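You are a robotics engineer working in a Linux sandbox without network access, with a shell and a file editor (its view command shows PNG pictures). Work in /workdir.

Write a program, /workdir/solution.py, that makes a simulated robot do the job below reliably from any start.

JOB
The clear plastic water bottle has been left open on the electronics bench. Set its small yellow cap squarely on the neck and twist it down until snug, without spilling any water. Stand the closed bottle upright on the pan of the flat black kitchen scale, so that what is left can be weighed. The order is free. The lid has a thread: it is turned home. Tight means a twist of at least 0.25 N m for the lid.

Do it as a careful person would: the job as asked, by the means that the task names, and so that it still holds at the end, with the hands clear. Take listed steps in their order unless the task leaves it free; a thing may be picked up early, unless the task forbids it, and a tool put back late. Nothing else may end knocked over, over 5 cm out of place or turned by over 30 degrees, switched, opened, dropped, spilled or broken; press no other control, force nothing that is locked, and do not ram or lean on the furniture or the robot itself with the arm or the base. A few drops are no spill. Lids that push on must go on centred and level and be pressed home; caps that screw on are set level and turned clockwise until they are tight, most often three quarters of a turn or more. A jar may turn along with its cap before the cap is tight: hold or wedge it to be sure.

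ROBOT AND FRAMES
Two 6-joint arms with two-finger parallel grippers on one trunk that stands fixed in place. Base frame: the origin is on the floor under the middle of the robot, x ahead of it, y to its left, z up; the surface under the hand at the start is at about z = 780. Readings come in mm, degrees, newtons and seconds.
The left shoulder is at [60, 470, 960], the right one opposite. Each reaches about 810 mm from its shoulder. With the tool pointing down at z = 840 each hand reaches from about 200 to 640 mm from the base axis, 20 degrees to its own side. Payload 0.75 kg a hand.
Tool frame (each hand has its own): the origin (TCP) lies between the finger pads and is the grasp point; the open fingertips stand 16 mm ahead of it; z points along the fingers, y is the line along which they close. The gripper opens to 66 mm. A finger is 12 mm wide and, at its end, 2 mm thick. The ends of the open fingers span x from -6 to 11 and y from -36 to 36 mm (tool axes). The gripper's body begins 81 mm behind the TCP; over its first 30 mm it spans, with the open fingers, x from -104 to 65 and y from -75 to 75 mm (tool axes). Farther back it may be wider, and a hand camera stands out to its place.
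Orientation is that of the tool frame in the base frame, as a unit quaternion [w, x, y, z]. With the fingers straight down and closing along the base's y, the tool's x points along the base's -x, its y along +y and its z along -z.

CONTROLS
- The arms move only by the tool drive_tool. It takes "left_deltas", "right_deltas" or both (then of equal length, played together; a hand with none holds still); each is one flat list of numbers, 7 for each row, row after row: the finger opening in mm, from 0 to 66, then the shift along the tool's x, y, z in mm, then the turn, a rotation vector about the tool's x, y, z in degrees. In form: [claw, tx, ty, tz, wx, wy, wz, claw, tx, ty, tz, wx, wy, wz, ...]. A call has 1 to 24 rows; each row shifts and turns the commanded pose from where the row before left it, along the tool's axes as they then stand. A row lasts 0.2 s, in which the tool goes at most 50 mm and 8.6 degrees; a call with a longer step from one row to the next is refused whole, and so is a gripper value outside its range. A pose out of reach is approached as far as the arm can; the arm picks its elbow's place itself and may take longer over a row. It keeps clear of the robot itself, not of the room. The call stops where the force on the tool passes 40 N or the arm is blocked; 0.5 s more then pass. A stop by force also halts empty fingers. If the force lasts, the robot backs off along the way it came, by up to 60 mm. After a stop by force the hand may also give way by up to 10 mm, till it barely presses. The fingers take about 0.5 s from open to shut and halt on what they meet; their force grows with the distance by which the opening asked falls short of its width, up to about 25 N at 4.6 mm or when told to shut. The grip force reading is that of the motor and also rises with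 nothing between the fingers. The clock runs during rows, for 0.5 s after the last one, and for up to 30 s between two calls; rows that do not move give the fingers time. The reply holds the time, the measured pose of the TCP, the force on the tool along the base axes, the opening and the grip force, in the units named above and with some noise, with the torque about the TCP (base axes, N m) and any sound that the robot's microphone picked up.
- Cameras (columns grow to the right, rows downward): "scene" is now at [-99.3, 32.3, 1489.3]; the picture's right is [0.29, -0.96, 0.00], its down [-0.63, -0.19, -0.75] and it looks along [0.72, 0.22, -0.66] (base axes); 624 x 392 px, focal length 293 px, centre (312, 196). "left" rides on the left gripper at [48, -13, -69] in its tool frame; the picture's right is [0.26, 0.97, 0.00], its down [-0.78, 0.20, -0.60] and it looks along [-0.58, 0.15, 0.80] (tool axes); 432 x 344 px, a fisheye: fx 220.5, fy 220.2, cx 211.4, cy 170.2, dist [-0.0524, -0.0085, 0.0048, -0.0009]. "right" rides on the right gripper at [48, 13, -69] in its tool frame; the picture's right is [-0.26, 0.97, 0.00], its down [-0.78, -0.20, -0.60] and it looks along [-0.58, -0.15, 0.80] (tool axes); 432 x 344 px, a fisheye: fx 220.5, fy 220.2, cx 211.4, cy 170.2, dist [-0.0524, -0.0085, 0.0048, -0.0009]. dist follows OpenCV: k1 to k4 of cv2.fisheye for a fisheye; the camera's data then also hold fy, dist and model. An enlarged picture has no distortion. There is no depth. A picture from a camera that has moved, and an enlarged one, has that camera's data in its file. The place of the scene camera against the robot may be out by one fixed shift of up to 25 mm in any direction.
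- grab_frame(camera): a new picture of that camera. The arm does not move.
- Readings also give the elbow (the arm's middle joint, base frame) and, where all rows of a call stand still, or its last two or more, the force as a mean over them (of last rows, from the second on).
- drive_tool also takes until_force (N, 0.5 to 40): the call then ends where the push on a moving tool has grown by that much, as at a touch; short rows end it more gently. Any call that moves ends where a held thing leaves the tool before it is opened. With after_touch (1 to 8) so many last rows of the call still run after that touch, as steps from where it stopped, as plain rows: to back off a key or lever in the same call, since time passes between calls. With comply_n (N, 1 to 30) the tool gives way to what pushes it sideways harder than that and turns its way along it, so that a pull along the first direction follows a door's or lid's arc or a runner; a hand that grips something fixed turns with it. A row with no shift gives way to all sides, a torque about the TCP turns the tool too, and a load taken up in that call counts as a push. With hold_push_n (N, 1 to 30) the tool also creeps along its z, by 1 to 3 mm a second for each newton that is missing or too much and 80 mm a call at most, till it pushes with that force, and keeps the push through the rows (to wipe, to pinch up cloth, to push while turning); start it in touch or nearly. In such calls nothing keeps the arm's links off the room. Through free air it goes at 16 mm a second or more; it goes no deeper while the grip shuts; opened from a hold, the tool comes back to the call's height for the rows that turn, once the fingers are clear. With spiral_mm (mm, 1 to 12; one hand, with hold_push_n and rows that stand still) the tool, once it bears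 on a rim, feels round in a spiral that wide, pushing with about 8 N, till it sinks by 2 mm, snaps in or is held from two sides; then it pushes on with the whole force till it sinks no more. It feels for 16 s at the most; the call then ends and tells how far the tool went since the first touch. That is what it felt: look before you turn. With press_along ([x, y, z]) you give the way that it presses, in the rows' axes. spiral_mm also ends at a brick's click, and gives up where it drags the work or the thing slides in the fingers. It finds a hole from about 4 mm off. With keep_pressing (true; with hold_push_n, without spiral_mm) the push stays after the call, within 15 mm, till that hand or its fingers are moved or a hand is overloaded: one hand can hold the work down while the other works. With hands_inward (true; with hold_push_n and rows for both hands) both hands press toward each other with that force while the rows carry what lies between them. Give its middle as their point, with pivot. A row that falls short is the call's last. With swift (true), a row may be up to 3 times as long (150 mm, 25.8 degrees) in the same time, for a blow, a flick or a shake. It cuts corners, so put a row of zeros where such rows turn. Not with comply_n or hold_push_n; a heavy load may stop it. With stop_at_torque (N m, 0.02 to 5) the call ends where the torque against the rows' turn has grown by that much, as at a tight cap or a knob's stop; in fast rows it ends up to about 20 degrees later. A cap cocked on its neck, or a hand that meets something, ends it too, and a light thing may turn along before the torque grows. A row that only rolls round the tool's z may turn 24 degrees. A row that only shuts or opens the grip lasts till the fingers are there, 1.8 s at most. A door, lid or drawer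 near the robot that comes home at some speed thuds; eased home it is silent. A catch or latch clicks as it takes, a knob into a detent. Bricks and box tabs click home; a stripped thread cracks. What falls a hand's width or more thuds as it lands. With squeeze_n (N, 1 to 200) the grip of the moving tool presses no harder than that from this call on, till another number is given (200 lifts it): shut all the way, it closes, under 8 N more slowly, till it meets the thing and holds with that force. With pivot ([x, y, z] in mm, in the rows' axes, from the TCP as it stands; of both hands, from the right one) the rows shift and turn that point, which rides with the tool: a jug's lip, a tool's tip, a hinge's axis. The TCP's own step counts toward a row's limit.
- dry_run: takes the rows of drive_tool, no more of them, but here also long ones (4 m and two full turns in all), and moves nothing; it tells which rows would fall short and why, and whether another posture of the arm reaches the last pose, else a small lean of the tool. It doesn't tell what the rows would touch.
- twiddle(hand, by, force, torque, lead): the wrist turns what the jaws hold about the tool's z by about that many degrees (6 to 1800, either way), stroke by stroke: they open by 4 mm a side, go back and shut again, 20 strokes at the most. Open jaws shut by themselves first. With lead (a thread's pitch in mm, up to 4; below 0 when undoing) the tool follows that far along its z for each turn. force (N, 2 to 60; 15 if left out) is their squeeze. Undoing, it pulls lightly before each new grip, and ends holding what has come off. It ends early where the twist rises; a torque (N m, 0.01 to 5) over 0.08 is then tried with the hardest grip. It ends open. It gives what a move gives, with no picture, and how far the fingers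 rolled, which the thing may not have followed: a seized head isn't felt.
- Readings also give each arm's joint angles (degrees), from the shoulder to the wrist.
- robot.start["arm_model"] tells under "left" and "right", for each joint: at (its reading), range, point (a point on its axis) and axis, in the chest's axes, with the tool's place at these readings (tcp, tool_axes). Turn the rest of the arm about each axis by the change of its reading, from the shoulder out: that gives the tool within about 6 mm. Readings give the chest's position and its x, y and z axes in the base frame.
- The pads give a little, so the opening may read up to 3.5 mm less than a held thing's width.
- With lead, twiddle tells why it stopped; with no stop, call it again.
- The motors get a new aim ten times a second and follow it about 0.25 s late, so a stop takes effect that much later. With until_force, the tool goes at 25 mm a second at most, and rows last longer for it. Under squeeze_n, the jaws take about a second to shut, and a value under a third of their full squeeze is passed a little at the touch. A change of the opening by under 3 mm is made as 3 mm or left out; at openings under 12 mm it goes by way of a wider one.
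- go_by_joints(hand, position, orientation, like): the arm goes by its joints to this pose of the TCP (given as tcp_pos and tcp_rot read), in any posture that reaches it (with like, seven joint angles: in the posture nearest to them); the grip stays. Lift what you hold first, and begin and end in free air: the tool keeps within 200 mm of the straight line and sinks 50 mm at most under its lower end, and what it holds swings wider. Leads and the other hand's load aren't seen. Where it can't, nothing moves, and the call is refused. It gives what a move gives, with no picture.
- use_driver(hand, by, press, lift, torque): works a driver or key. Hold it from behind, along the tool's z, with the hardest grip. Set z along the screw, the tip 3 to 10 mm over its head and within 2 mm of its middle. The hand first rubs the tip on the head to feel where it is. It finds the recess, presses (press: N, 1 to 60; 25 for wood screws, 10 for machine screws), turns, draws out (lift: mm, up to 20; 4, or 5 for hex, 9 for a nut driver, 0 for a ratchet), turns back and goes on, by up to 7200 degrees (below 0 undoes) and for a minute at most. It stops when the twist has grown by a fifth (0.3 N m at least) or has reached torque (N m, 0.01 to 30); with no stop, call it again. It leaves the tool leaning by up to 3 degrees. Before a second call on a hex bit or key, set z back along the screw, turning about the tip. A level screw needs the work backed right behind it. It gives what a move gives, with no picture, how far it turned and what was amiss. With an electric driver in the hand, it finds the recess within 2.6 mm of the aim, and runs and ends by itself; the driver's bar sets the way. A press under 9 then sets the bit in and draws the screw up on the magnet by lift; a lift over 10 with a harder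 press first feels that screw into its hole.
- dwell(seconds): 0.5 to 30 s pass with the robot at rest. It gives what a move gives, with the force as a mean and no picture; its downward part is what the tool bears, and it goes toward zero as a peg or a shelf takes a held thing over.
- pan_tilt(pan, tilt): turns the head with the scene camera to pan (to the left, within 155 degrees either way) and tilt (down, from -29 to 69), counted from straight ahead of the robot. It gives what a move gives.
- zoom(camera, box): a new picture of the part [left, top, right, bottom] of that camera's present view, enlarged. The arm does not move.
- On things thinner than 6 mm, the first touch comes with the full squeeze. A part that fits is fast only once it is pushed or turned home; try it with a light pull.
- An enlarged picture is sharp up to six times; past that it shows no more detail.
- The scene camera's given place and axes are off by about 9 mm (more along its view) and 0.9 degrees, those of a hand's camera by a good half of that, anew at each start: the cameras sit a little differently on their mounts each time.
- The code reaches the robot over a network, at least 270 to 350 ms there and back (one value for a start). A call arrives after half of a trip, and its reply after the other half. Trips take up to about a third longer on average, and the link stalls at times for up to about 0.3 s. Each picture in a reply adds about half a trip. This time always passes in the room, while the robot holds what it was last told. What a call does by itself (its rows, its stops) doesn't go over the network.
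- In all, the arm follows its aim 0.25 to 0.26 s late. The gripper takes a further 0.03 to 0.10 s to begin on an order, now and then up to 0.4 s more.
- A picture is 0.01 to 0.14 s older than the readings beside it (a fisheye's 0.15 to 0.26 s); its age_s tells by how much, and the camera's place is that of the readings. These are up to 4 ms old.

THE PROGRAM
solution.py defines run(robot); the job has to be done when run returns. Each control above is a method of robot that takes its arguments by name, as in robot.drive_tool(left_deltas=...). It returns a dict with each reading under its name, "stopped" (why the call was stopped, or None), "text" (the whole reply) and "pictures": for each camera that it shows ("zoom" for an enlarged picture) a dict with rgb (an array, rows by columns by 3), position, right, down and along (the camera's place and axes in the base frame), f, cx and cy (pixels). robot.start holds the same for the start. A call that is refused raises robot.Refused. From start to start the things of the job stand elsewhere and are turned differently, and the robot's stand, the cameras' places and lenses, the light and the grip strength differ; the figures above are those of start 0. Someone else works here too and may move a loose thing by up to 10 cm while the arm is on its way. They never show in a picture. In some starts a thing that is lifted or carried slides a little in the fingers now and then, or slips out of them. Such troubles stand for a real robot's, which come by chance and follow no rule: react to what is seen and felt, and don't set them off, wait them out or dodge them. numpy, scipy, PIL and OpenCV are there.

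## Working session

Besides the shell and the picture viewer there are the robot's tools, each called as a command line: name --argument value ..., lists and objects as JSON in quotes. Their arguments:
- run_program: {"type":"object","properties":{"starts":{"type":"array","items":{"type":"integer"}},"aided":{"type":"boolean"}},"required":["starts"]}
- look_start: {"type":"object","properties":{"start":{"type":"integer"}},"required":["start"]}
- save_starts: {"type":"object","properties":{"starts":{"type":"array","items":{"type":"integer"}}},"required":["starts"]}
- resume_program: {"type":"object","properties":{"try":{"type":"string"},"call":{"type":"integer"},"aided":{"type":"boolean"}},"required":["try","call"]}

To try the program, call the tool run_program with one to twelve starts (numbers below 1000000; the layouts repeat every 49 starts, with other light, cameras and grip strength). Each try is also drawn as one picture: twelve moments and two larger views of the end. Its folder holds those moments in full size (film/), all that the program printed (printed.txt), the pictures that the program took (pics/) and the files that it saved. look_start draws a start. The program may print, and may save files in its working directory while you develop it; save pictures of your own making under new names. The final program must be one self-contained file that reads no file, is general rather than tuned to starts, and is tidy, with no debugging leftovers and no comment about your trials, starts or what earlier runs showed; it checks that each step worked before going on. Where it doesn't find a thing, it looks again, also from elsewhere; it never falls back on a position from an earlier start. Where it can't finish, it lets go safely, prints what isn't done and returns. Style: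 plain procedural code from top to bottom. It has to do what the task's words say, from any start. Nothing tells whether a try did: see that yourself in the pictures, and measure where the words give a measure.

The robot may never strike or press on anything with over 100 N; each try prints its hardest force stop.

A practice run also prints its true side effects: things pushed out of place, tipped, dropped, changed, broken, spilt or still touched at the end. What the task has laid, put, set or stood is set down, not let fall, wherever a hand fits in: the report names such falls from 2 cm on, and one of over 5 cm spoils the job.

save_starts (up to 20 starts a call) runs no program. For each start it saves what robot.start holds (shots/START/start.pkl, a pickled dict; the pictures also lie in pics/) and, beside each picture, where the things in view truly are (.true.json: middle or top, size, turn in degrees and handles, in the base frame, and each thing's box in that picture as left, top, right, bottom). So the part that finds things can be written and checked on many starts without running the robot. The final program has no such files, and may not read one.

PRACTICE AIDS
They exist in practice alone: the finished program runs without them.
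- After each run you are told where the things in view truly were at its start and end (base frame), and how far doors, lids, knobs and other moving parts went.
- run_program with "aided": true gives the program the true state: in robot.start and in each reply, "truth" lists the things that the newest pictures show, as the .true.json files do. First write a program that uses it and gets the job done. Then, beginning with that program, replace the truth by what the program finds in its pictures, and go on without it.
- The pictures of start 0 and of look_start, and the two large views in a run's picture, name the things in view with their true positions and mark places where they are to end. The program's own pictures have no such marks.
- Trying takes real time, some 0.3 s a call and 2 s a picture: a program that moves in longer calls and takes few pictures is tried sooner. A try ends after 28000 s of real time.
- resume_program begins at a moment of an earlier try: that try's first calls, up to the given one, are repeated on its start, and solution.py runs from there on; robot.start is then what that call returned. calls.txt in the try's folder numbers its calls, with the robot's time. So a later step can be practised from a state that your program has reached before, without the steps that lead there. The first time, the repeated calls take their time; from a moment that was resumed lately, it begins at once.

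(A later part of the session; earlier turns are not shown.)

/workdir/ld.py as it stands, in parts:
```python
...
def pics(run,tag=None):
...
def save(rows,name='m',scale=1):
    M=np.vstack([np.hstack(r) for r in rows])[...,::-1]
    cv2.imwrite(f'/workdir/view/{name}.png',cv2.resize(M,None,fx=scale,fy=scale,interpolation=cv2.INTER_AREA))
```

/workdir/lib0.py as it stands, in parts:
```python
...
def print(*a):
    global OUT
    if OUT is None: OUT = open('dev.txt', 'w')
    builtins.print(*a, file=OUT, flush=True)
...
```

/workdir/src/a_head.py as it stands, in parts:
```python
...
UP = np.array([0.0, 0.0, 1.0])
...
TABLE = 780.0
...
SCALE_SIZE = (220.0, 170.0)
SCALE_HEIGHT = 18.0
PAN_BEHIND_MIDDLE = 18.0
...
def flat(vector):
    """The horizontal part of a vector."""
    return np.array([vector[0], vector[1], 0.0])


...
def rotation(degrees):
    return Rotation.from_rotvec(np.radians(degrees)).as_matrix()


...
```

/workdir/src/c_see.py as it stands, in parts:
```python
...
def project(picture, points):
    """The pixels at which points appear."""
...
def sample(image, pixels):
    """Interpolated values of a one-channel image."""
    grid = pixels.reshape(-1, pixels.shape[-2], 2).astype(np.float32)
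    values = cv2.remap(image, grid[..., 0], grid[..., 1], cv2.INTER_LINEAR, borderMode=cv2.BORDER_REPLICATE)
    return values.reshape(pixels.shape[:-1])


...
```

```bash
cd /workdir && cat src/e_seat.py src/dev.py; echo ------; cat e14.py; echo ------; cat e17.py; echo ------; cat e18.py; cat mk.sh
```

```text
# ---------------------------------------------------------------- setting the cap on the neck

def held_cap(bot):
    """Where the base of the cap in the right hand is now."""
    place, axes = pose(bot, "right")
    return place + axes @ bot.cap_in_tool


def round_held_cap(bot):
    """Points that enclose the held cap, to hide it when the ring is looked for."""
    return np.vstack([circle(held_cap(bot) + height * UP, UP, CAP_RADIUS + 2.5) for height in (-2, CAP_HEIGHT + 2)])


def look_down_bottle(bot):
    """Bring the right camera over the open neck, and learn from the upright bottle how the hand truly leans.

    Returns the middle of the ring, or None.
    """
    ring = flat(pose(bot, "left")[0]) + (TABLE + RING_HEIGHT) * UP
    lens = bot.view["right"]["position"] - bot.mount_error["right"]
    found = 0
    for aside in (0, 0, 0, 20, 0, 0, -20, 0, 0):
        axes = bot.lean["right"] @ facing("right", ring, 90)
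        reach(bot, "right", ring + (130 if found else 155) * UP - axes @ lens + aside * axes[:, 1], axes, 2.5, 12)
        show(bot, "right", "look down")
        picture = close_up(bot, "right", ring, 26 if found else 60)
        seen = pick_out(picture, ring_outline, round_held_cap(bot))
        if seen is None:
            found = 0
            continue
        ring, found = seen, found + 1
        if found > 1:
            upright = rotation(np.degrees(np.cross(bottle_axis(picture, ring), UP)))
            place = pose(bot, "right")[0]
            bot.lean["right"] = upright @ bot.lean["right"]
            ring = place + upright @ (ring - place)
        if found == 3:
            return ring
    return None


def measure_fit(bot, ring, span):
    """Measure the held cap and the ring in one picture. Returns the ring's middle, or None if either is unclear."""
    cap = held_cap(bot)
    picture = close_up(bot, "right", (cap + ring) / 2 + 6 * UP, 23 + 0.3 * (cap - ring)[2])
    spans = (span, span / 2, 0.8, 0.5, 0.4)
    cap, _, cap_share = fit_yellow(picture, cap_outline, cap, UP, 3, spans)
    seen, _, ring_share = fit_yellow(picture, ring_outline, ring, UP, 3, spans)
    place, axes = pose(bot, "right")
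    dbg("fit held", (cap - place) @ axes, cap_share, "ring", seen, ring_share)
    if cap_share < 0.55 or ring_share < 0.4:
        return None
    bot.cap_in_tool = (cap - place) @ axes
    return seen


def sink_cap(bot, rim, goal):
    """Lower the cap, keeping it centred, until it is `goal` above the rim or is held up. Returns its height."""
    free_lag = -np.inf
    for _ in range(60):
        miss = rim - held_cap(bot)
        gap, aside = -miss[2], flat(miss)
        lag = pose(bot, "right")[0][2] - bot.aim["right"][0][2]
        if gap > 1.5 or free_lag == -np.inf:
            free_lag = max(free_lag, lag)
        dbg("  sink", gap, aside @ pose(bot, "right")[1][:, :2], "lag", lag - free_lag, "F", bot.now["right_force"][2])
        centred = length(aside) < 0.35 + 0.08 * max(gap - 2, 0) or gap < 0
        if gap < goal + 0.7 and centred or lag > free_lag + 3.5:
            break
        down = min(np.clip(0.4 * gap, 1.5, 5), max(gap - goal, 1.0)) if centred else 0.3 * (gap > max(goal, 1.5))
        gain = 0.3 if gap < -2 else 0.6 if length(aside) < 2 else 0.9
        nudge(bot, "right", gain * aside - down * UP)
    return gap


def raise_cap(bot, rim, height):
    """Draw the cap straight up until it is that far above the rim."""
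    for _ in range(20):
        miss = rim - held_cap(bot)
        if -miss[2] > height:
            return
        nudge(bot, "right", 5 * UP + 0.5 * flat(miss))


def seat_cap(bot):
    """Set the held cap over the neck, so that it sinks onto the thread. Returns whether it sits there."""
    ring = look_down_bottle(bot)
    if ring is None:
        return False
    axes = bot.lean["right"] @ facing("right", ring, 90)
    reach(bot, "right", ring + (RIM_ABOVE_RING + 28) * UP - axes @ bot.cap_in_tool, axes, 2, 10)
    ring = measure_fit(bot, ring, 5)
    for offset in SEAT_OFFSETS:
        to_rim = RIM_ABOVE_RING * UP + axes[:, :2] @ offset
        if ring is not None:
            sink_cap(bot, ring + to_rim, 8)
            ring = measure_fit(bot, ring, 3)
        if ring is None:
            return False
        gap = sink_cap(bot, ring + to_rim, -12)
        dbg("RESULT", offset, "gap", gap); tr(bot, True)
        if gap < -4.5:
            return True
        raise_cap(bot, ring + to_rim, 15)
    return False




# ======== dev overlay
import pickle, builtins, os
np.set_printoptions(precision=2, suppress=True, linewidth=220)
_OUT = None; LOG = []; _BOT = []; CALLS = [0]
def dbg(*a):
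    global _OUT
    if _OUT is None: _OUT = open('dev.txt', 'w')
    t = _BOT[0].now['clock'] if _BOT else 0
    builtins.print('%6.1f #%d' % (t, CALLS[0]), *[round(float(x), 2) if isinstance(x, (float, np.floating)) else x for x in a], file=_OUT, flush=True)
class Spy:
    def __init__(s, robot): s._r = robot; s.start = robot.start; s.Refused = robot.Refused; s.truth = {}
    def __getattr__(s, name):
        f = getattr(s._r, name)
        def g(**kw):
            CALLS[0] += 1
            r = f(**kw)
            if r.get('truth'): s.truth = {t['name']: t for t in r['truth']}
            if name not in ('grab_frame', 'zoom'):
                x = [l for l in r['text'].split('\n') if l and not l.startswith(('left_', 'right_', 'chest', 'head', 'clock', 'left joints', 'right joints', 'stops so far'))]
                if x: dbg('   >>', name, x)
            else:
                cam = kw['camera']; p = r['pictures'][cam if name == 'grab_frame' else 'zoom']; b = _BOT[0]
                LOG.append(dict(call=CALLS[0], cam=cam, box=kw.get('box'), pic=p, now={k: v for k, v in b.now.items() if k not in ('pictures', 'arm_model', 'truth')}, truth=r.get('truth'), mount=dict(b.mount_error), lean=dict(b.lean), tag=getattr(b, 'tag', '')))
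            return r
        return g
def truth(bot, fresh=True, cam='right'):
    if fresh: bot.robot.grab_frame(camera=cam); LOG.pop()
    return bot.robot.truth
def tr(bot, fresh=False, tag=''):
    T = truth(bot, fresh); b = T.get('water bottle', {}); l = T.get('lid', {})
    dbg('      truth', tag, 'B', b.get('centre'), b.get('yaw'), b.get('tilt'), b.get('foot_top_z'), ' L', l.get('centre'), l.get('yaw'), l.get('tilt'))
def show(bot, h, tag=''):
    p, R = pose(bot, h); n = bot.now
    dbg(tag, h, 'p', p, 'err', p-bot.aim[h][0], 'rerr', turn_between(bot.aim[h][1], R).round(1), 'F', n[h+'_force'], 'T', n[h+'_wrist_torque'], 'w', n[h+'_width'], 'q', n[h+'_joint angles'])
def checkpoint(bot, name, **extra):
    st = {k: v for k, v in vars(bot).items() if k != 'robot'}
    pickle.dump((CALLS[0], st, extra), open('cp_%s.pkl' % name, 'wb')); dbg('== checkpoint', name, CALLS[0])
def restore(robot, path):
    CALLS[0], st, extra = pickle.load(open(path, 'rb'))
    bot = SimpleNamespace(robot=Spy(robot), **st); _BOT[:] = [bot]; wait(bot)
    if not hasattr(bot, 'lean'): bot.lean = dict(left=np.eye(3), right=np.eye(3))
    return bot, extra
def resume(robot, name, runs='*'):
    import glob
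    for f in sorted(glob.glob('/workdir/runs/%s_start*/cp_%s.pkl' % (runs, name)), reverse=True):
        st = pickle.load(open(f, 'rb'))[1]
        if all(length(np.array(st['now'][h + '_tcp_pos']) - robot.start[h + '_tcp_pos']) < 1.0 for h in SHOULDER) and abs(st['now']['clock'] - robot.start['clock']) < 3:
            return restore(robot, f)
    raise Exception('no checkpoint')
def dev_start(robot):
    bot = start_up(Spy(robot)); _BOT[:] = [bot]; return bot
def dev_end():
    pickle.dump(LOG, open('log.pkl', 'wb'))
------
def run(robot):
  bot = dev_start(robot)
  try:
    move(bot, "right", PARK["right"], facing("right", PARK["right"], 90), step=45)
    park_level(bot, "left")
    grip_bottle(bot, "left", NECK_GRIP)
    checkpoint(bot, "held")
    cap = search_bench(bot, cap_outline, TABLE); dbg("cap in scene", cap)
    bottle = pose(bot, "left")[0]
    if cap is None or bottle[1] - cap[1] < 190:
        shift_bottle(bot, np.array([380, 150, TABLE]), NECK_GRIP)
        cap = search_bench(bot, cap_outline, TABLE); dbg("cap in scene", cap)
    checkpoint(bot, "clear", cap=cap)
    held = pick_cap(bot, cap)
    shift_by(bot, "right", 60 * UP, step=10); show(bot, "right", "up"); tr(bot, True)
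    P = PARK["right"]; move(bot, "right", P, facing("right", P, 90)); show(bot, "right", "wait"); tr(bot, True)
    shift_bottle(bot, WORK_SPOT, SHOULDER_GRIP)
    checkpoint(bot, "ready", held=held)
    ring = flat(pose(bot, "left")[0]) + (TABLE + RING_HEIGHT) * UP
    R = facing("right", ring, 90)
    cam = bot.view["right"]["position"] - bot.mount_error["right"]
    for k, (up, share) in enumerate(((60, .4), (22, 1), (22, 1), (35, .5), (50, 0), (20, 0), (10, 0), (5, 0))):
        off = (1 - share) * held + share * np.array([cam[0], cam[1], held[2]])
        reach(bot, "right", ring + (RIM_ABOVE_RING + up) * UP - R @ off, R, 1.0 if k else 4, 8)
        show(bot, "right", "over %d" % up); bot.tag = 'over%d' % k
        P, A = pose(bot, "right"); cap = P + A @ held
        hidden = np.vstack([circle(cap + h * UP, UP, 18) for h in (-2, 15)])
        if k == 0:
            pic = close_up(bot, "right", ring, 55)
            ring = pick_out(pic, ring_outline, hidden)
        elif k < 5:
            pic = close_up(bot, "right", ring + 8 * UP, 24)
            if k == 2:
                bot.tag = 'body'; close_up(bot, "right", ring + 8 * UP, 36)
        else:
            pic = close_up(bot, "right", (cap + ring) / 2 + 6 * UP, 26 + up * .2)
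            cap, _, sc = fit_yellow(pic, cap_outline, cap, UP, 3); held = (cap - P) @ A
            dbg("held", held, sc)
        ring, _, sr = fit_yellow(pic, ring_outline, ring, UP, 3)
        LOG[-1]['ring'] = ring; LOG[-2]['ring'] = LOG[-2].get('ring', ring)
        dbg("ring", ring, sr, "| cap-ring", cap - ring); tr(bot)
    checkpoint(bot, "over", held=held, ring=ring)
  finally:
    dev_end()
------
def centre_on_cap(bot, base):
    set_jaws(bot, "right", 48)
    axes = facing("right", base, 90)
    for k in range(3):
        base, _, share = fit_yellow(close_up(bot, "right", base + 6 * UP, 26), cap_outline, base, UP, 3)
        P, A = pose(bot, "right"); dbg("cap in tool", (base - P) @ A, share, "tilt", turn_between(A, axes))
        if k == 0: shift_by(bot, "right", np.zeros(3), turn_between(A, axes))
        if k < 2: reach(bot, "right", base + 12 * UP - 0.5 * axes[:, 0], axes, 0.6, 5)
    return base
def run(robot):
  bot, ex = resume(robot, 'ready', '021')
  try:
    bot.cap_in_tool = ex['held']
    assert seat_cap(bot)
    checkpoint(bot, 'seated')
    base = centre_on_cap(bot, held_cap(bot)); tr(bot, True)
    checkpoint(bot, 'centred', base=base)
    for k in range(2):
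        bot.now = bot.robot.twiddle(hand="right", by=540, force=15, torque=0.4, lead=3)
        show(bot, "right", "twiddled"); show(bot, "left"); tr(bot, True)
  finally:
    dev_end()
------
def run(robot):
  bot, ex = resume(robot, 'centred')
  try:
    base = ex['base']
    for sgn in (1, -1):
        r = bot.robot.dry_run(right_deltas=[48, 0, 0, 0, 0, 0, sgn * 15] * 11)
    def roll(a, **o):
        n = int(np.ceil(abs(a) / 12)); z = bot.aim["right"][1][:, 2]
        return drive(bot, "right", [(np.zeros(3), z * a / n)] * n + [(np.zeros(3), np.zeros(3))] * 2, **o)
    def rep(tag):
        T = truth(bot); b = T['water bottle']; l = T['lid']; n = bot.now; P, A = read_pose(bot, "right")
        dbg(tag, 'q7 %.1f lag %.1f Tz %.2f F' % (n['right_joint angles'][6], turn_between(bot.aim['right'][1], A) @ A[:, 2], n['right_wrist_torque'] @ A[:, 2]), n['right_force'], 'p', P, 'w', n['right_width'], n['left_width'], 'L', l['yaw'], l['centre'][2], 'B', b['yaw'], b['tilt'])
    rep('start'); roll(20); rep('free'); roll(20); rep('free'); roll(-40); rep('back')
    for stroke in range(4):
        set_jaws(bot, "right", 0, squeeze=8, rows=6); set_jaws(bot, "right", 0); rep('grip')
        for k in range(4 if stroke != 2 else 8):
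            roll(26 if stroke != 2 else 13); rep('turn')
        set_jaws(bot, "right", 48); roll(-104); rep('open')
  finally:
    dev_end()
#!/bin/sh
cd /workdir/src && cat a_head.py b_move.py c_see.py d_job.py $(ls e_*.py 2>/dev/null) dev.py ../$1 > ../solution.py && cd .. && python3 -m py_compile solution.py
```

```bash
cd /workdir && ls runs | tail -12; cat dv.py; cat runs/029_start7/dev.txt | cut -c1-210 | head -50
```

```text
021_start2
021_start3
021_start5
021_start7
022_start0
023_start0
024_start5
025_start7
026_start0
027_start3
028_start7
029_start3
import sys,re
# compact view of a dev.txt: dv.py run [from_call [to_call]] [-f]  (-f keeps forces)
a=[x for x in sys.argv[1:] if not x.startswith('-')];lo=int(a[1]) if len(a)>1 else 0;hi=int(a[2]) if len(a)>2 else 10**9
prev=''
for l in open(f'runs/{a[0]}/dev.txt'):
    m=re.match(r'\s*([\d.]+) #(\d+) (.*)',l)
    if not m or not lo<=int(m[2])<=hi: continue
    t=m[3]
    if '-f' not in sys.argv: t=re.sub(r' F \[.*?\] T \[.*?\]','',t)
    if '-q' not in sys.argv: t=re.sub(r' q \[.*?\]','',t)
    t=re.sub(r'(\d\.\d)\d',r'\1',t) if '-p' not in sys.argv else t
    t=re.sub(r'\s+',' ',t).replace('[ ','[').replace(' ]',']').replace('.0,','').replace('.0]',']').replace('L None None None','').replace('B None None None None','')
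    if t.startswith(' truth'): prev+=' |'+t[6:]
    else:
        if prev: print(prev[:230])
        prev=f'#{m[2]} {t}'
print(prev[:230])cat: runs/029_start7/dev.txt: No such file or directory
```

```bash
cd /workdir && cat runs/029_start3/dev.txt | cut -c1-190 | head -60
```

```text
 437.8 #322    >> dry_run ['every row is in reach']
 437.8 #323    >> dry_run ['every row is in reach']
 437.8 #324 start q7 0.0 lag -0.2 Tz 0.03 F [-1.5, -3.1, 1.9] p [ 342.3 -128.7  999.7] w 48.4 36.1 L -80.0 993.0 B 7.0 0
 440.8 #326 free q7 19.7 lag -0.4 Tz -0.01 F [-2.5, -4.3, -0.9] p [ 342.2 -128.4  999.5] w 48.4 36.1 L -80.0 993.0 B 7.0 0
 443.0 #328 free q7 39.8 lag -0.3 Tz -0.03 F [-3.7, -4.4, -0.1] p [ 342.1 -128.   999.4] w 48.4 36.1 L -80.0 993.0 B 7.0 0
 445.8 #330 back q7 0.4 lag 0.3 Tz 0.03 F [0.7, -0.2, 3.0] p [ 342.3 -128.   999.2] w 48.4 36.1 L -80.0 993.0 B 7.0 0
 451.6 #333 grip q7 -0.1 lag -0.1 Tz 0.05 F [0.3, 0.5, 3.9] p [ 342.4 -127.8  998.6] w 30.2 36.1 L -80.0 993.0 B 7.0 0
 454.1 #335 turn q7 25.7 lag -0.5 Tz -0.11 F [-1.9, -4.2, 0.8] p [ 343.5 -128.4  998.3] w 30.2 36.1 L -106.0 993.0 B 7.0 0
 456.6 #337 turn q7 51.7 lag -0.1 Tz -0.07 F [-3.7, -7.3, 0.2] p [ 344.4 -129.5  998.3] w 30.2 36.0 L -133.0 993.0 B 7.0 0
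 459.2 #339 turn q7 77.8 lag -0.1 Tz -0.13 F [5.8, 2.8, 8.3] p [ 344.5 -130.4  998. ] w 30.2 36.0 L -159.0 992.0 B 7.0 0
 461.8 #341 turn q7 103.6 lag -0.3 Tz -0.06 F [5.2, 1.1, 8.0] p [ 344.5 -130.7  997.8] w 30.2 35.9 L 175.0 992.0 B 7.0 1
 467.2 #344 open q7 0.5 lag 0.5 Tz 0.05 F [-5.4, -7.4, -3.3] p [ 342.4 -127.5  997.6] w 48.1 35.9 L 175.0 992.0 B 7.0 0
 473.0 #347 grip q7 0.0 lag -0.1 Tz 0.05 F [-2.4, -3.2, 1.3] p [ 342.9 -127.8  997.7] w 30.2 35.9 L 175.0 992.0 B 7.0 0
 475.4 #349 turn q7 26.0 lag -0.1 Tz -0.05 F [-1.2, -3.6, -0.4] p [ 343.5 -128.1  997.5] w 30.2 35.9 L 149.0 992.0 B 7.0 0
 477.9 #351 turn q7 51.8 lag -0.1 Tz -0.08 F [-0.8, -3.3, 0.2] p [ 343.8 -129.   997.4] w 30.2 35.9 L 123.0 992.0 B 7.0 0
 480.4 #353 turn q7 77.9 lag 0.0 Tz -0.06 F [3.0, 2.1, 4.1] p [ 344.  -129.5  997.2] w 30.2 35.9 L 97.0 991.0 B 7.0 1
 482.9 #355 turn q7 103.7 lag -0.3 Tz -0.09 F [0.4, -2.0, 1.8] p [ 343.9 -129.7  996.8] w 30.2 35.9 L 71.0 991.0 B 7.0 1
 488.4 #358 open q7 0.1 lag 0.1 Tz 0.02 F [-0.3, 0.5, 1.8] p [ 342.5 -127.8  997. ] w 48.1 35.9 L 71.0 991.0 B 7.0 0
 494.0 #361 grip q7 -0.1 lag -0.2 Tz 0.03 F [-0.7, -0.9, 0.6] p [ 343.1 -127.6  997.2] w 30.2 35.9 L 71.0 991.0 B 7.0 0
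 496.3 #363 turn q7 12.9 lag -0.1 Tz -0.09 F [-0.9, -1.6, 0.7] p [ 343.3 -127.9  997.1] w 30.2 35.9 L 58.0 991.0 B 7.0 0
 498.6 #365 turn q7 25.9 lag -0.1 Tz -0.06 F [-5.1, -7.6, 0.5] p [ 343.4 -128.3  996.8] w 30.2 35.9 L 45.0 991.0 B 7.0 0
 500.9 #367 turn q7 38.9 lag -0.1 Tz -0.06 F [-5.9, -10.8, -1.1] p [ 343.4 -128.7  996.7] w 30.2 35.9 L 32.0 991.0 B 7.0 0
 503.1 #369 turn q7 51.1 lag -1.0 Tz -0.13 F [1.8, -0.6, 1.9] p [ 343.6 -128.8  996.8] w 30.2 35.8 L 20.0 990.0 B 7.0 0
 505.5 #371 turn q7 63.3 lag -1.7 Tz -0.37 F [-2.4, -5.1, 0.4] p [ 343.6 -129.   996.7] w 30.2 35.8 L 8.0 990.0 B 7.0 1
 507.7 #373 turn q7 75.9 lag -2.1 Tz -0.50 F [-2.7, -4.7, -0.2] p [ 343.7 -129.2  996.7] w 30.2 35.9 L -1.0 990.0 B 5.0 1
 510.0 #375 turn q7 89.4 lag -1.5 Tz -0.46 F [-1.9, -6.5, -0.3] p [ 343.8 -129.3  996.8] w 30.6 35.9 L -8.0 990.0 B 4.0 1
 512.2 #377 turn q7 102.9 lag -1.2 Tz -0.24 F [1.1, -0.1, 1.5] p [ 342.9 -128.7  996.6] w 30.2 35.9 L -8.0 990.0 B 4.0 1
 517.5 #380 open q7 0.4 lag 0.3 Tz 0.02 F [-3.0, -3.4, -3.8] p [ 342.5 -127.   997.1] w 48.2 35.8 L -8.0 990.0 B 4.0 1
 523.0 #383 grip q7 0.2 lag 0.1 Tz 0.01 F [-2.3, -2.8, -0.8] p [ 342.7 -126.5  997.1] w 30.2 35.8 L -8.0 990.0 B 4.0 0
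 525.5 #385 turn q7 25.2 lag -1.2 Tz -0.24 F [-2.6, -6.2, 0.3] p [ 343.4 -127.3  996.8] w 30.3 35.8 L -9.0 990.0 B 3.0 0
 527.8 #387 turn q7 50.6 lag -1.1 Tz -0.41 F [3.6, -2.6, -0.2] p [ 347.9 -131.1  997. ] w 29.8 35.8 L -9.0 990.0 B 3.0 1
 530.3 #389 turn q7 76.9 lag -0.1 Tz -0.24 F [1.1, -13.5, -0.1] p [ 354.3 -138.3  997.2] w 24.4 35.5 L -8.0 990.0 B 4.0 1
 532.8 #391 turn q7 103.5 lag 1.1 Tz -0.19 F [13.2, -4.6, 10.8] p [ 358.3 -143.8  998.5] w 11.8 34.6 L -2.0 991.0 B 10.0 2
 538.4 #394 open q7 0.2 lag 0.1 Tz 0.06 F [5.7, 6.0, 4.8] p [ 342.2 -127.4  997.9] w 47.7 34.5 L -2.0 991.0 B 10.0 2
```

```bash
cd /workdir && cat ld.py; python3 - <<'E'
import pickle,numpy as np,cv2
exec(open('ld.py').read())
import glob
for f in sorted(glob.glob('runs/016_start*/log.pkl')):
    L=pickle.load(open(f,'rb'))
    print(f,[(x['tag'],x['cam'],x['box'],x['pic']['rgb'].shape) for x in L][:8])
E
ls shots | head -60; cat start0/pics/000_scene.json | head -30
```

```text
import pickle,cv2,numpy as np,sys
from types import SimpleNamespace
src=''.join(open('/workdir/src/'+f).read() for f in ('a_head.py','b_move.py','c_see.py'))
exec(src)
def dbg(*a): pass
np.set_printoptions(precision=2,suppress=True,linewidth=200)
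def pics(run,tag=None):
    out=[]
    for l in pickle.load(open(f'/workdir/runs/{run}/log.pkl','rb')):
        if tag is not None and not l['tag'].startswith(tag): continue
        p=dict(l['pic']); p['position']=np.array(p['position'],float)
        if l['cam'] in l['mount']:
            P,A=read_pose(SimpleNamespace(now=l['now']),l['cam']); Q=l.get('lean',{}).get(l['cam'],np.eye(3))
            p['position']=P+Q@(p['position']-P-A@l['mount'][l['cam']])
            for n in ('right','down','along'): p[n]=Q@np.array(p[n])
        p['log']=l; out.append(p)
    return out
def save(rows,name='m',scale=1):
    M=np.vstack([np.hstack(r) for r in rows])[...,::-1]
    cv2.imwrite(f'/workdir/view/{name}.png',cv2.resize(M,None,fx=scale,fy=scale,interpolation=cv2.INTER_AREA))
runs/016_start1/log.pkl [('', 'scene', None, (392, 624, 3)), ('wide', 'scene', [167, 106, 456, 288], (392, 624, 3)), ('ring', 'scene', [287, 161, 391, 226], (392, 624, 3)), ('cap', 'scene', [292, 185, 396, 251], (392, 624, 3)), ('scale', 'scene', [294, 131, 408, 202], (392, 624, 3)), ('tips', 'left', [120, 80, 320, 200], (432, 432, 3))]
runs/016_start11/log.pkl [('', 'scene', None, (392, 624, 3)), ('wide', 'scene', [176, 112, 447, 282], (392, 624, 3)), ('ring', 'scene', [226, 130, 330, 195], (392, 624, 3)), ('cap', 'scene', [290, 184, 394, 250], (392, 624, 3)), ('scale', 'scene', [294, 135, 402, 202], (392, 624, 3)), ('tips', 'left', [120, 80, 320, 200], (432, 432, 3))]
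runs/016_start14/log.pkl [('', 'scene', None, (392, 624, 3)), ('wide', 'scene', [186, 118, 436, 275], (392, 624, 3)), ('ring', 'scene', [232, 157, 336, 222], (392, 624, 3)), ('cap', 'scene', [273, 182, 377, 247], (392, 624, 3)), ('scale', 'scene', [281, 137, 385, 203], (392, 624, 3)), ('tips', 'left', [120, 80, 320, 200], (432, 432, 3))]
runs/016_start17/log.pkl [('', 'scene', None, (392, 624, 3)), ('wide', 'scene', [193, 122, 431, 272], (392, 624, 3)), ('ring', 'scene', [217, 136, 321, 201], (392, 624, 3)), ('cap', 'scene', [286, 182, 390, 247], (392, 624, 3)), ('scale', 'scene', [292, 139, 396, 205], (392, 624, 3)), ('tips', 'left', [120, 80, 320, 200], (432, 432, 3))]
runs/016_start2/log.pkl [('', 'scene', None, (392, 624, 3)), ('wide', 'scene', [160, 101, 463, 292], (392, 624, 3)), ('ring', 'scene', [281, 138, 385, 203], (392, 624, 3)), ('cap', 'scene', [311, 186, 415, 252], (392, 624, 3)), ('scale', 'scene', [308, 127, 427, 202], (392, 624, 3)), ('tips', 'left', [120, 80, 320, 200], (432, 432, 3))]
runs/016_start22/log.pkl [('', 'scene', None, (392, 624, 3)), ('wide', 'scene', [191, 121, 431, 272], (392, 624, 3)), ('ring', 'scene', [252, 143, 356, 208], (392, 624, 3)), ('cap', 'scene', [300, 182, 404, 247], (392, 624, 3)), ('scale', 'scene', [303, 139, 407, 204], (392, 624, 3)), ('tips', 'left', [120, 80, 320, 200], (432, 432, 3))]
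runs/016_start5/log.pkl [('', 'scene', None, (392, 624, 3)), ('wide', 'scene', [180, 114, 444, 280], (392, 624, 3)), ('ring', 'scene', [268, 164, 372, 230], (392, 624, 3)), ('cap', 'scene', [289, 184, 393, 249], (392, 624, 3)), ('scale', 'scene', [295, 136, 400, 202], (392, 624, 3)), ('tips', 'left', [120, 80, 320, 200], (432, 432, 3))]
runs/016_start9/log.pkl [('', 'scene', None, (392, 624, 3)), ('wide', 'scene', [189, 119, 434, 273], (392, 624, 3)), ('ring', 'scene', [251, 158, 355, 223], (392, 624, 3)), ('cap', 'scene', [287, 182, 391, 247], (392, 624, 3)), ('scale', 'scene', [293, 138, 397, 203], (392, 624, 3)), ('tips', 'left', [120, 80, 320, 200], (432, 432, 3))]
0
1
10
11
12
13
14
15
16
17
18
19
2
20
21
22
23
24
25
26
27
28
29
3
30
31
32
33
34
35
36
37
38
39
4
5
6
7
8
9
{"position": [-99.3, 32.3, 1489.3], "right": [0.2866, -0.958, 0.0], "down": [-0.6326, -0.1893, -0.751], "along": [0.7195, 0.2153, -0.6603], "f": 292.7, "cx": 312.0, "cy": 196.0, "age_s": 0.036}
```

```bash
cd /workdir && python3 - <<'E'
exec(open('ld.py').read())
ims=[]
for s in (1,2,5,9,11,14,17,22):
    ims.append(pics(f'016_start{s}','wide')[0]['rgb'])
save([ims[0:2],ims[2:4],ims[4:6],ims[6:8]],scale=1)
E
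cat shots/0/pics/*scene*.true.json | python3 -c "
import json,sys
for t in json.load(sys.stdin): print(t)" | cut -c1-260
```

```text
time_s
things
```

View /workdir/view/m.png

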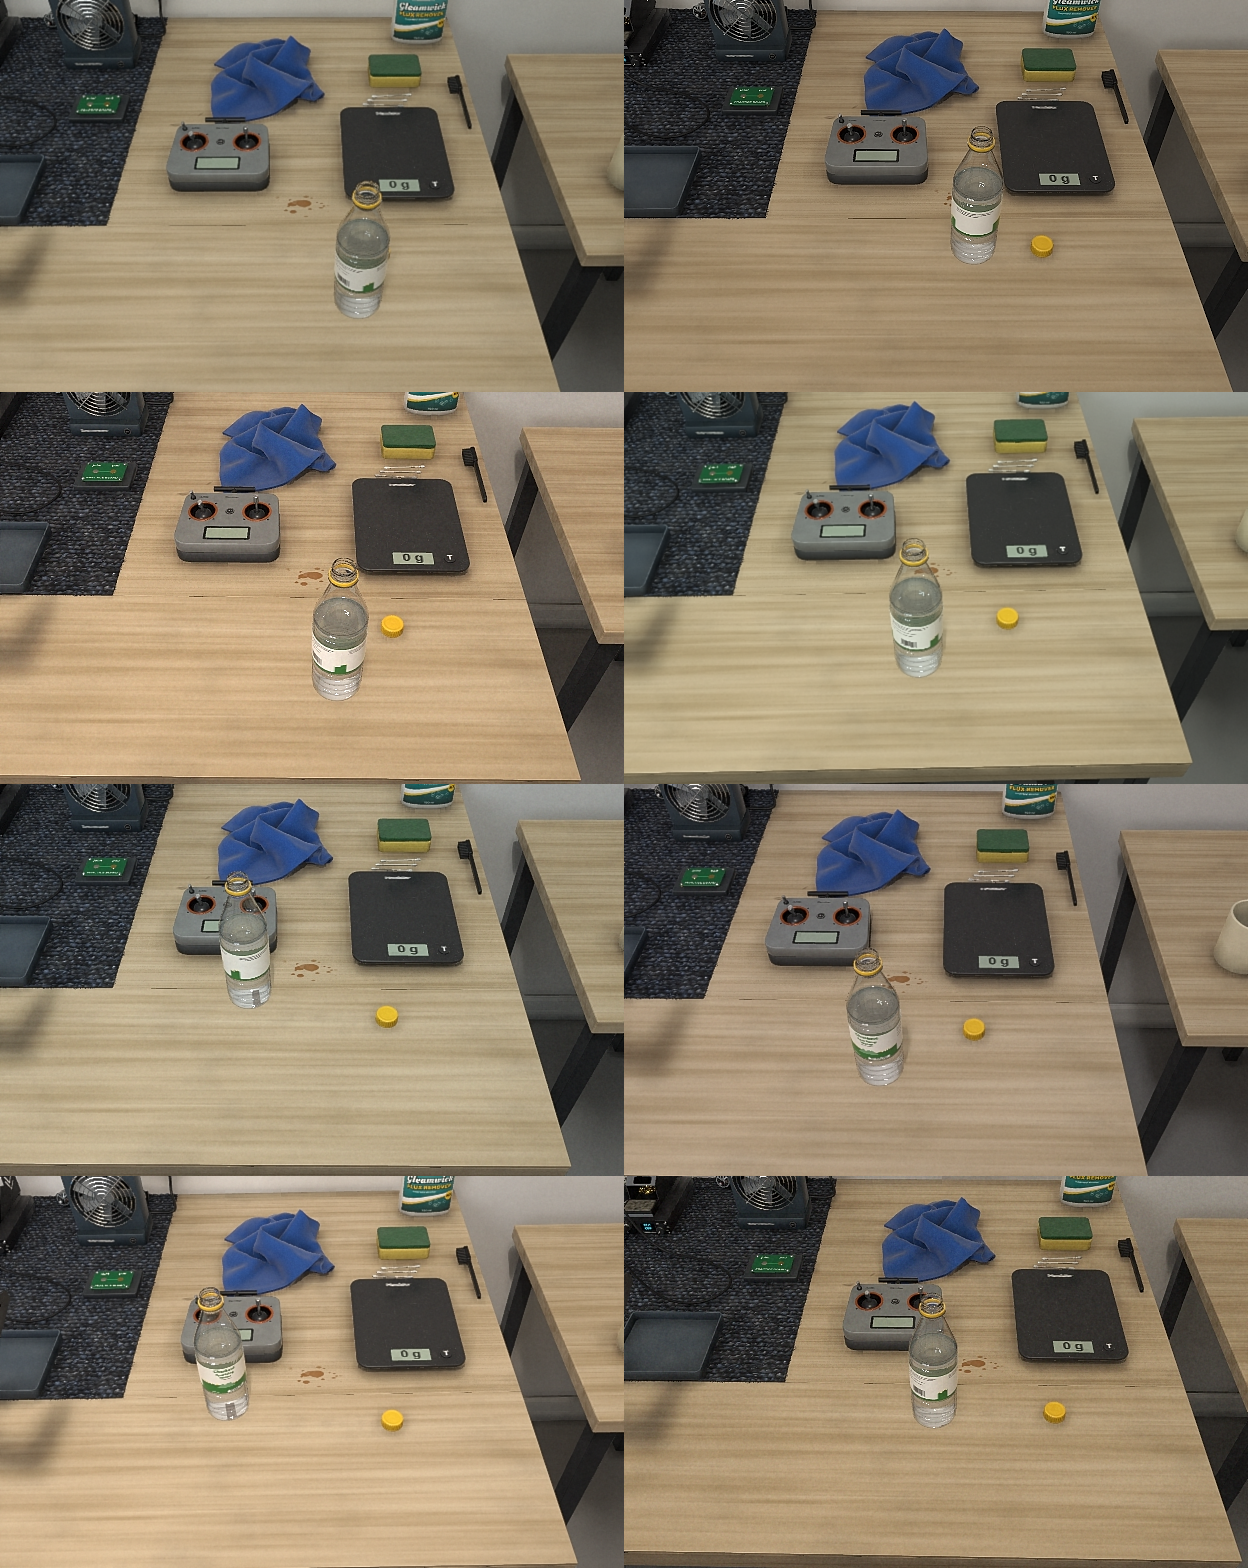

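```bash
cd /workdir && python3 - <<'E'
import json,glob,numpy as np
f=glob.glob('shots/0/pics/*scene*.true.json')[0]
for t in json.load(open(f))['things']: print(str(t)[:250])
S=np.array([60,-470.])
for s in range(40):
    T={}
    for f in glob.glob(f'shots/{s}/pics/*.true.json'):
        for t in json.load(open(f))['things']: T[t['name']]=t
    b=T.get('water bottle'); l=T.get('lid'); sc=[v for k,v in T.items() if 'scale' in k]
    if not b or not l: print(s,'missing',list(T)); continue
    b=np.array(b['centre'][:2]); l=np.array(l['centre'][:2])
    d=(l-S)/np.linalg.norm(l-S); r=b-S
    A=np.array([380,150]); u=(A-b); t=np.clip((l-b)@u/(u@u),0,1)
    print(s,b,l,'dist %.0f along %.0f across %.0f  path-cap %.0f'%(np.linalg.norm(b-l),r@d-np.linalg.norm(l-S),d[0]*r[1]-d[1]*r[0],np.linalg.norm(b+t*u-l)), [ (x.get('centre') or x.get('top'),x.get('yaw')) for x in sc][:1])
E
```

```text
{'name': 'water bottle', 'centre': [462.0, 43.0, 886.0], 'size': [64.0, 64.0, 213.0], 'yaw': 107.0, 'tilt': 0, 'foot_top_z': [780.0, 993.0], 'box': [357, 201, 386, 265]}
{'name': 'kitchen scale pan', 'top': [675.0, -140.0, 798.0], 'size': [146.0, 140.0], 'yaw': -90.0}
{'name': 'lid', 'centre': [450.0, -100.0, 786.0], 'size': [32.0, 32.0, 13.0], 'yaw': -90.0, 'tilt': 0, 'foot_top_z': [780.0, 793.0], 'box': [412, 264, 424, 276]}
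0 [462.  43.] [ 450. -100.] dist 144 along 107 across 95  path-cap 144 [([675.0, -140.0, 798.0], -90.0)]
1 [373. -65.] [ 450. -100.] dist 85 along -32 across 78  path-cap 85 [([675.0, -140.0, 798.0], -90.0)]
2 [451. -53.] [ 450. -150.] dist 97 along 62 across 74  path-cap 97 [([675.0, -190.0, 798.0], -90.0)]
3 [414.  30.] [ 450. -150.] dist 184 along 86 across 162  path-cap 184 [([675.0, -190.0, 798.0], -90.0)]
4 [429. -42.] [ 450. -150.] dist 110 along 52 across 97  path-cap 110 [([675.0, -190.0, 798.0], -90.0)]
5 [362. -21.] [ 450. -100.] dist 118 along -9 across 118  path-cap 118 [([675.0, -140.0, 798.0], -90.0)]
6 [403. -13.] [ 450. -150.] dist 145 along 51 across 136  path-cap 145 [([675.0, -190.0, 798.0], -90.0)]
7 [458. 141.] [450. -50.] dist 191 along 145 across 124  path-cap 191 [([675.0, -90.0, 798.0], -90.0)]
8 [379. -68.] [ 450. -100.] dist 78 along -29 across 72  path-cap 78 [([675.0, -140.0, 798.0], -90.0)]
9 [386.  25.] [ 450. -100.] dist 140 along 40 across 135  path-cap 140 [([675.0, -140.0, 798.0], -90.0)]
10 [487.  17.] [ 450. -100.] dist 123 along 107 across 59  path-cap 123 [([675.0, -140.0, 798.0], -90.0)]
11 [497.  96.] [ 450. -100.] dist 202 along 169 across 110  path-cap 202 [([675.0, -140.0, 798.0], -90.0)]
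12 [436.  28.] [ 450. -150.] dist 179 along 102 across 146  path-cap 179 [([675.0, -190.0, 798.0], -90.0)]
13 [430.  20.] [ 450. -100.] dist 122 along 68 across 101  path-cap 122 [([675.0, -140.0, 798.0], -90.0)]
14 [387.  77.] [450. -50.] dist 142 along 50 across 133  path-cap 142 [([675.0, -90.0, 798.0], -90.0)]
15 [427.  46.] [ 450. -150.] dist 197 along 107 across 166  path-cap 197 [([675.0, -190.0, 798.0], -90.0)]
16 [453. -68.] [ 450. -150.] dist 82 along 54 across 61  path-cap 82 [([675.0, -190.0, 798.0], -90.0)]
17 [488. 139.] [ 450. -100.] dist 242 along 192 across 147  path-cap 242 [([675.0, -140.0, 798.0], -90.0)]
18 [361. -15.] [ 450. -100.] dist 123 along -6 across 123  path-cap 123 [([675.0, -140.0, 798.0], -90.0)]
19 [405.  55.] [450. -50.] dist 114 along 46 across 104  path-cap 114 [([675.0, -90.0, 798.0], -90.0)]
20 missing ['water bottle', 'kitchen scale pan']
21 [452.  47.] [ 450. -100.] dist 147 along 103 across 105  path-cap 147 [([675.0, -140.0, 798.0], -90.0)]
22 [452.  22.] [ 450. -150.] dist 172 along 111 across 132  path-cap 172 [([675.0, -190.0, 798.0], -90.0)]
23 [494. 186.] [450. -50.] dist 240 along 203 across 128  path-cap 212 [([675.0, -90.0, 798.0], -90.0)]
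24 [497.  53.] [450. -50.] dist 113 along 107 across 36  path-cap 113 [([675.0, -90.0, 798.0], -90.0)]
25 [447.  30.] [450. -50.] dist 80 along 57 across 57  path-cap 80 [([675.0, -90.0, 798.0], -90.0)]
26 [361.  63.] [450. -50.] dist 144 along 22 across 142  path-cap 144 [([675.0, -90.0, 798.0], -90.0)]
27 [416.   1.] [ 450. -100.] dist 107 along 45 across 97  path-cap 107 [([675.0, -140.0, 798.0], -90.0)]
28 [470. 175.] [450. -50.] dist 226 along 178 across 138  path-cap 211 [([675.0, -90.0, 798.0], -90.0)]
29 [389.  14.] [450. -50.] dist 88 along 5 across 88  path-cap 88 [([675.0, -90.0, 798.0], -90.0)]
30 [419.  98.] [450. -50.] dist 151 along 87 across 123  path-cap 151 [([675.0, -90.0, 798.0], -90.0)]
31 [372. -64.] [ 450. -100.] dist 86 along -32 across 80  path-cap 86 [([675.0, -140.0, 798.0], -90.0)]
32 missing ['water bottle', 'kitchen scale pan']
33 [452.  74.] [ 450. -100.] dist 174 along 121 across 125  path-cap 174 [([675.0, -140.0, 798.0], -90.0)]
34 [442.  -8.] [ 450. -150.] dist 142 along 84 across 115  path-cap 142 [([675.0, -190.0, 798.0], -90.0)]
35 [480. -24.] [ 450. -150.] dist 130 along 103 across 78  path-cap 130 [([675.0, -190.0, 798.0], -90.0)]
36 [447. -38.] [ 450. -150.] dist 112 along 69 across 88  path-cap 112 [([675.0, -190.0, 798.0], -90.0)]
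37 [476. -26.] [ 450. -100.] dist 78 along 70 across 36  path-cap 78 [([675.0, -140.0, 798.0], -90.0)]
38 [385.   0.] [ 450. -100.] dist 119 along 22 across 117  path-cap 119 [([675.0, -140.0, 798.0], -90.0)]
39 [394.  59.] [ 450. -100.] dist 169 along 69 across 154  path-cap 169 [([675.0, -140.0, 798.0], -90.0)]
```

```bash
cd /workdir && cat > sc1.py <<'E'
exec(open('ld.py').read())
import time
def find_pan_in(picture, near, within):
    pitch = 3.0
    ticks = np.arange(-within - 170, within + 170, pitch)
    grid = flat(near) + np.dstack(np.meshgrid(ticks, ticks, [TABLE + SCALE_HEIGHT / 2], indexing="ij"))
    grey = sample(cv2.GaussianBlur(picture["rgb"].astype(np.float32).mean(2), (0, 0), 1), project(picture, grid))
    dark = np.clip(2.6 - 4 * grey / np.percentile(grey, 75), 0, 1).astype(np.float32)
    x, y = np.mgrid[-55:56, -55:56] * pitch
    best = (0.0, None)
    for yaw in range(0, 360, 6):
        back = rotation(yaw * UP)[:, 0]
        along, across = x * back[0] + y * back[1], y * back[0] - x * back[1]
        outside = np.maximum(abs(along) - SCALE_SIZE[0] / 2, abs(across) - SCALE_SIZE[1] / 2)
        display = (abs(along + 70) < 18) & (abs(across) < 30)
        pan, border = (outside < 6) & ~display, (outside > 6) & (outside < 28)
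        template = pan / pan.sum() - border / border.sum() - 0.15 * display / display.sum()
        score = cv2.filter2D(dark, -1, template.astype(np.float32))[55:-55, 55:-55]
        if score.max() > best[0]:
            best = score.max(), grid[55:-55, 55:-55].reshape(-1, 3)[score.argmax()], back, yaw
    return best, dark
if __name__=='__main__':
  ims=[]
  for s in (1,2,5,9,11,14,17,22):
    p=pics(f'016_start{s}','wide')[0]; t=time.time()
    (sc,c,back,yaw),dark=find_pan_in(p,np.array([620.,0,0]),380)
    T={x['name']:x for x in p['log']['truth']}
    pan=c+PAN_BEHIND_MIDDLE*back+9*UP
    print(s,'%.2f'%sc,yaw,pan,T['kitchen scale pan']['top'],'%.2fs'%(time.time()-t))
    im=p['rgb'].copy(); left=np.cross(UP,back)
    for q,h in ((c+9*UP,(110,85)),(pan,(70,73))):
        P=project(p,np.array([q+a*h[0]*back+b*h[1]*left for a,b in((1,1),(1,-1),(-1,-1),(-1,1))]))
        cv2.polylines(im,[(P*16).astype(np.int32)],True,(255,0,0),1,cv2.LINE_AA,4)
    d=cv2.resize((dark[::-1,::-1]*255).astype(np.uint8),(220,220))
    ims.append(np.hstack([im[20:240,290:520],np.dstack([d]*3)]))
  save([ims[0:3],ims[3:6],ims[6:8]+[ims[0]*0]])
E
python3 sc1.py
```

```text
1 0.78 0 [ 655. -133.  798.] [675.0, -140.0, 798.0] 0.33s
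2 0.83 0 [ 670. -187.  798.] [675.0, -190.0, 798.0] 0.39s
5 0.77 0 [ 697. -157.  798.] [675.0, -140.0, 798.0] 0.31s
9 0.77 0 [ 715. -142.  798.] [675.0, -140.0, 798.0] 0.35s
11 0.79 0 [ 700. -148.  798.] [675.0, -140.0, 798.0] 0.34s
14 0.82 0 [673. -91. 798.] [675.0, -90.0, 798.0] 0.32s
17 0.83 0 [ 670. -154.  798.] [675.0, -140.0, 798.0] 0.33s
22 0.82 0 [ 691. -211.  798.] [675.0, -190.0, 798.0] 0.32s
```

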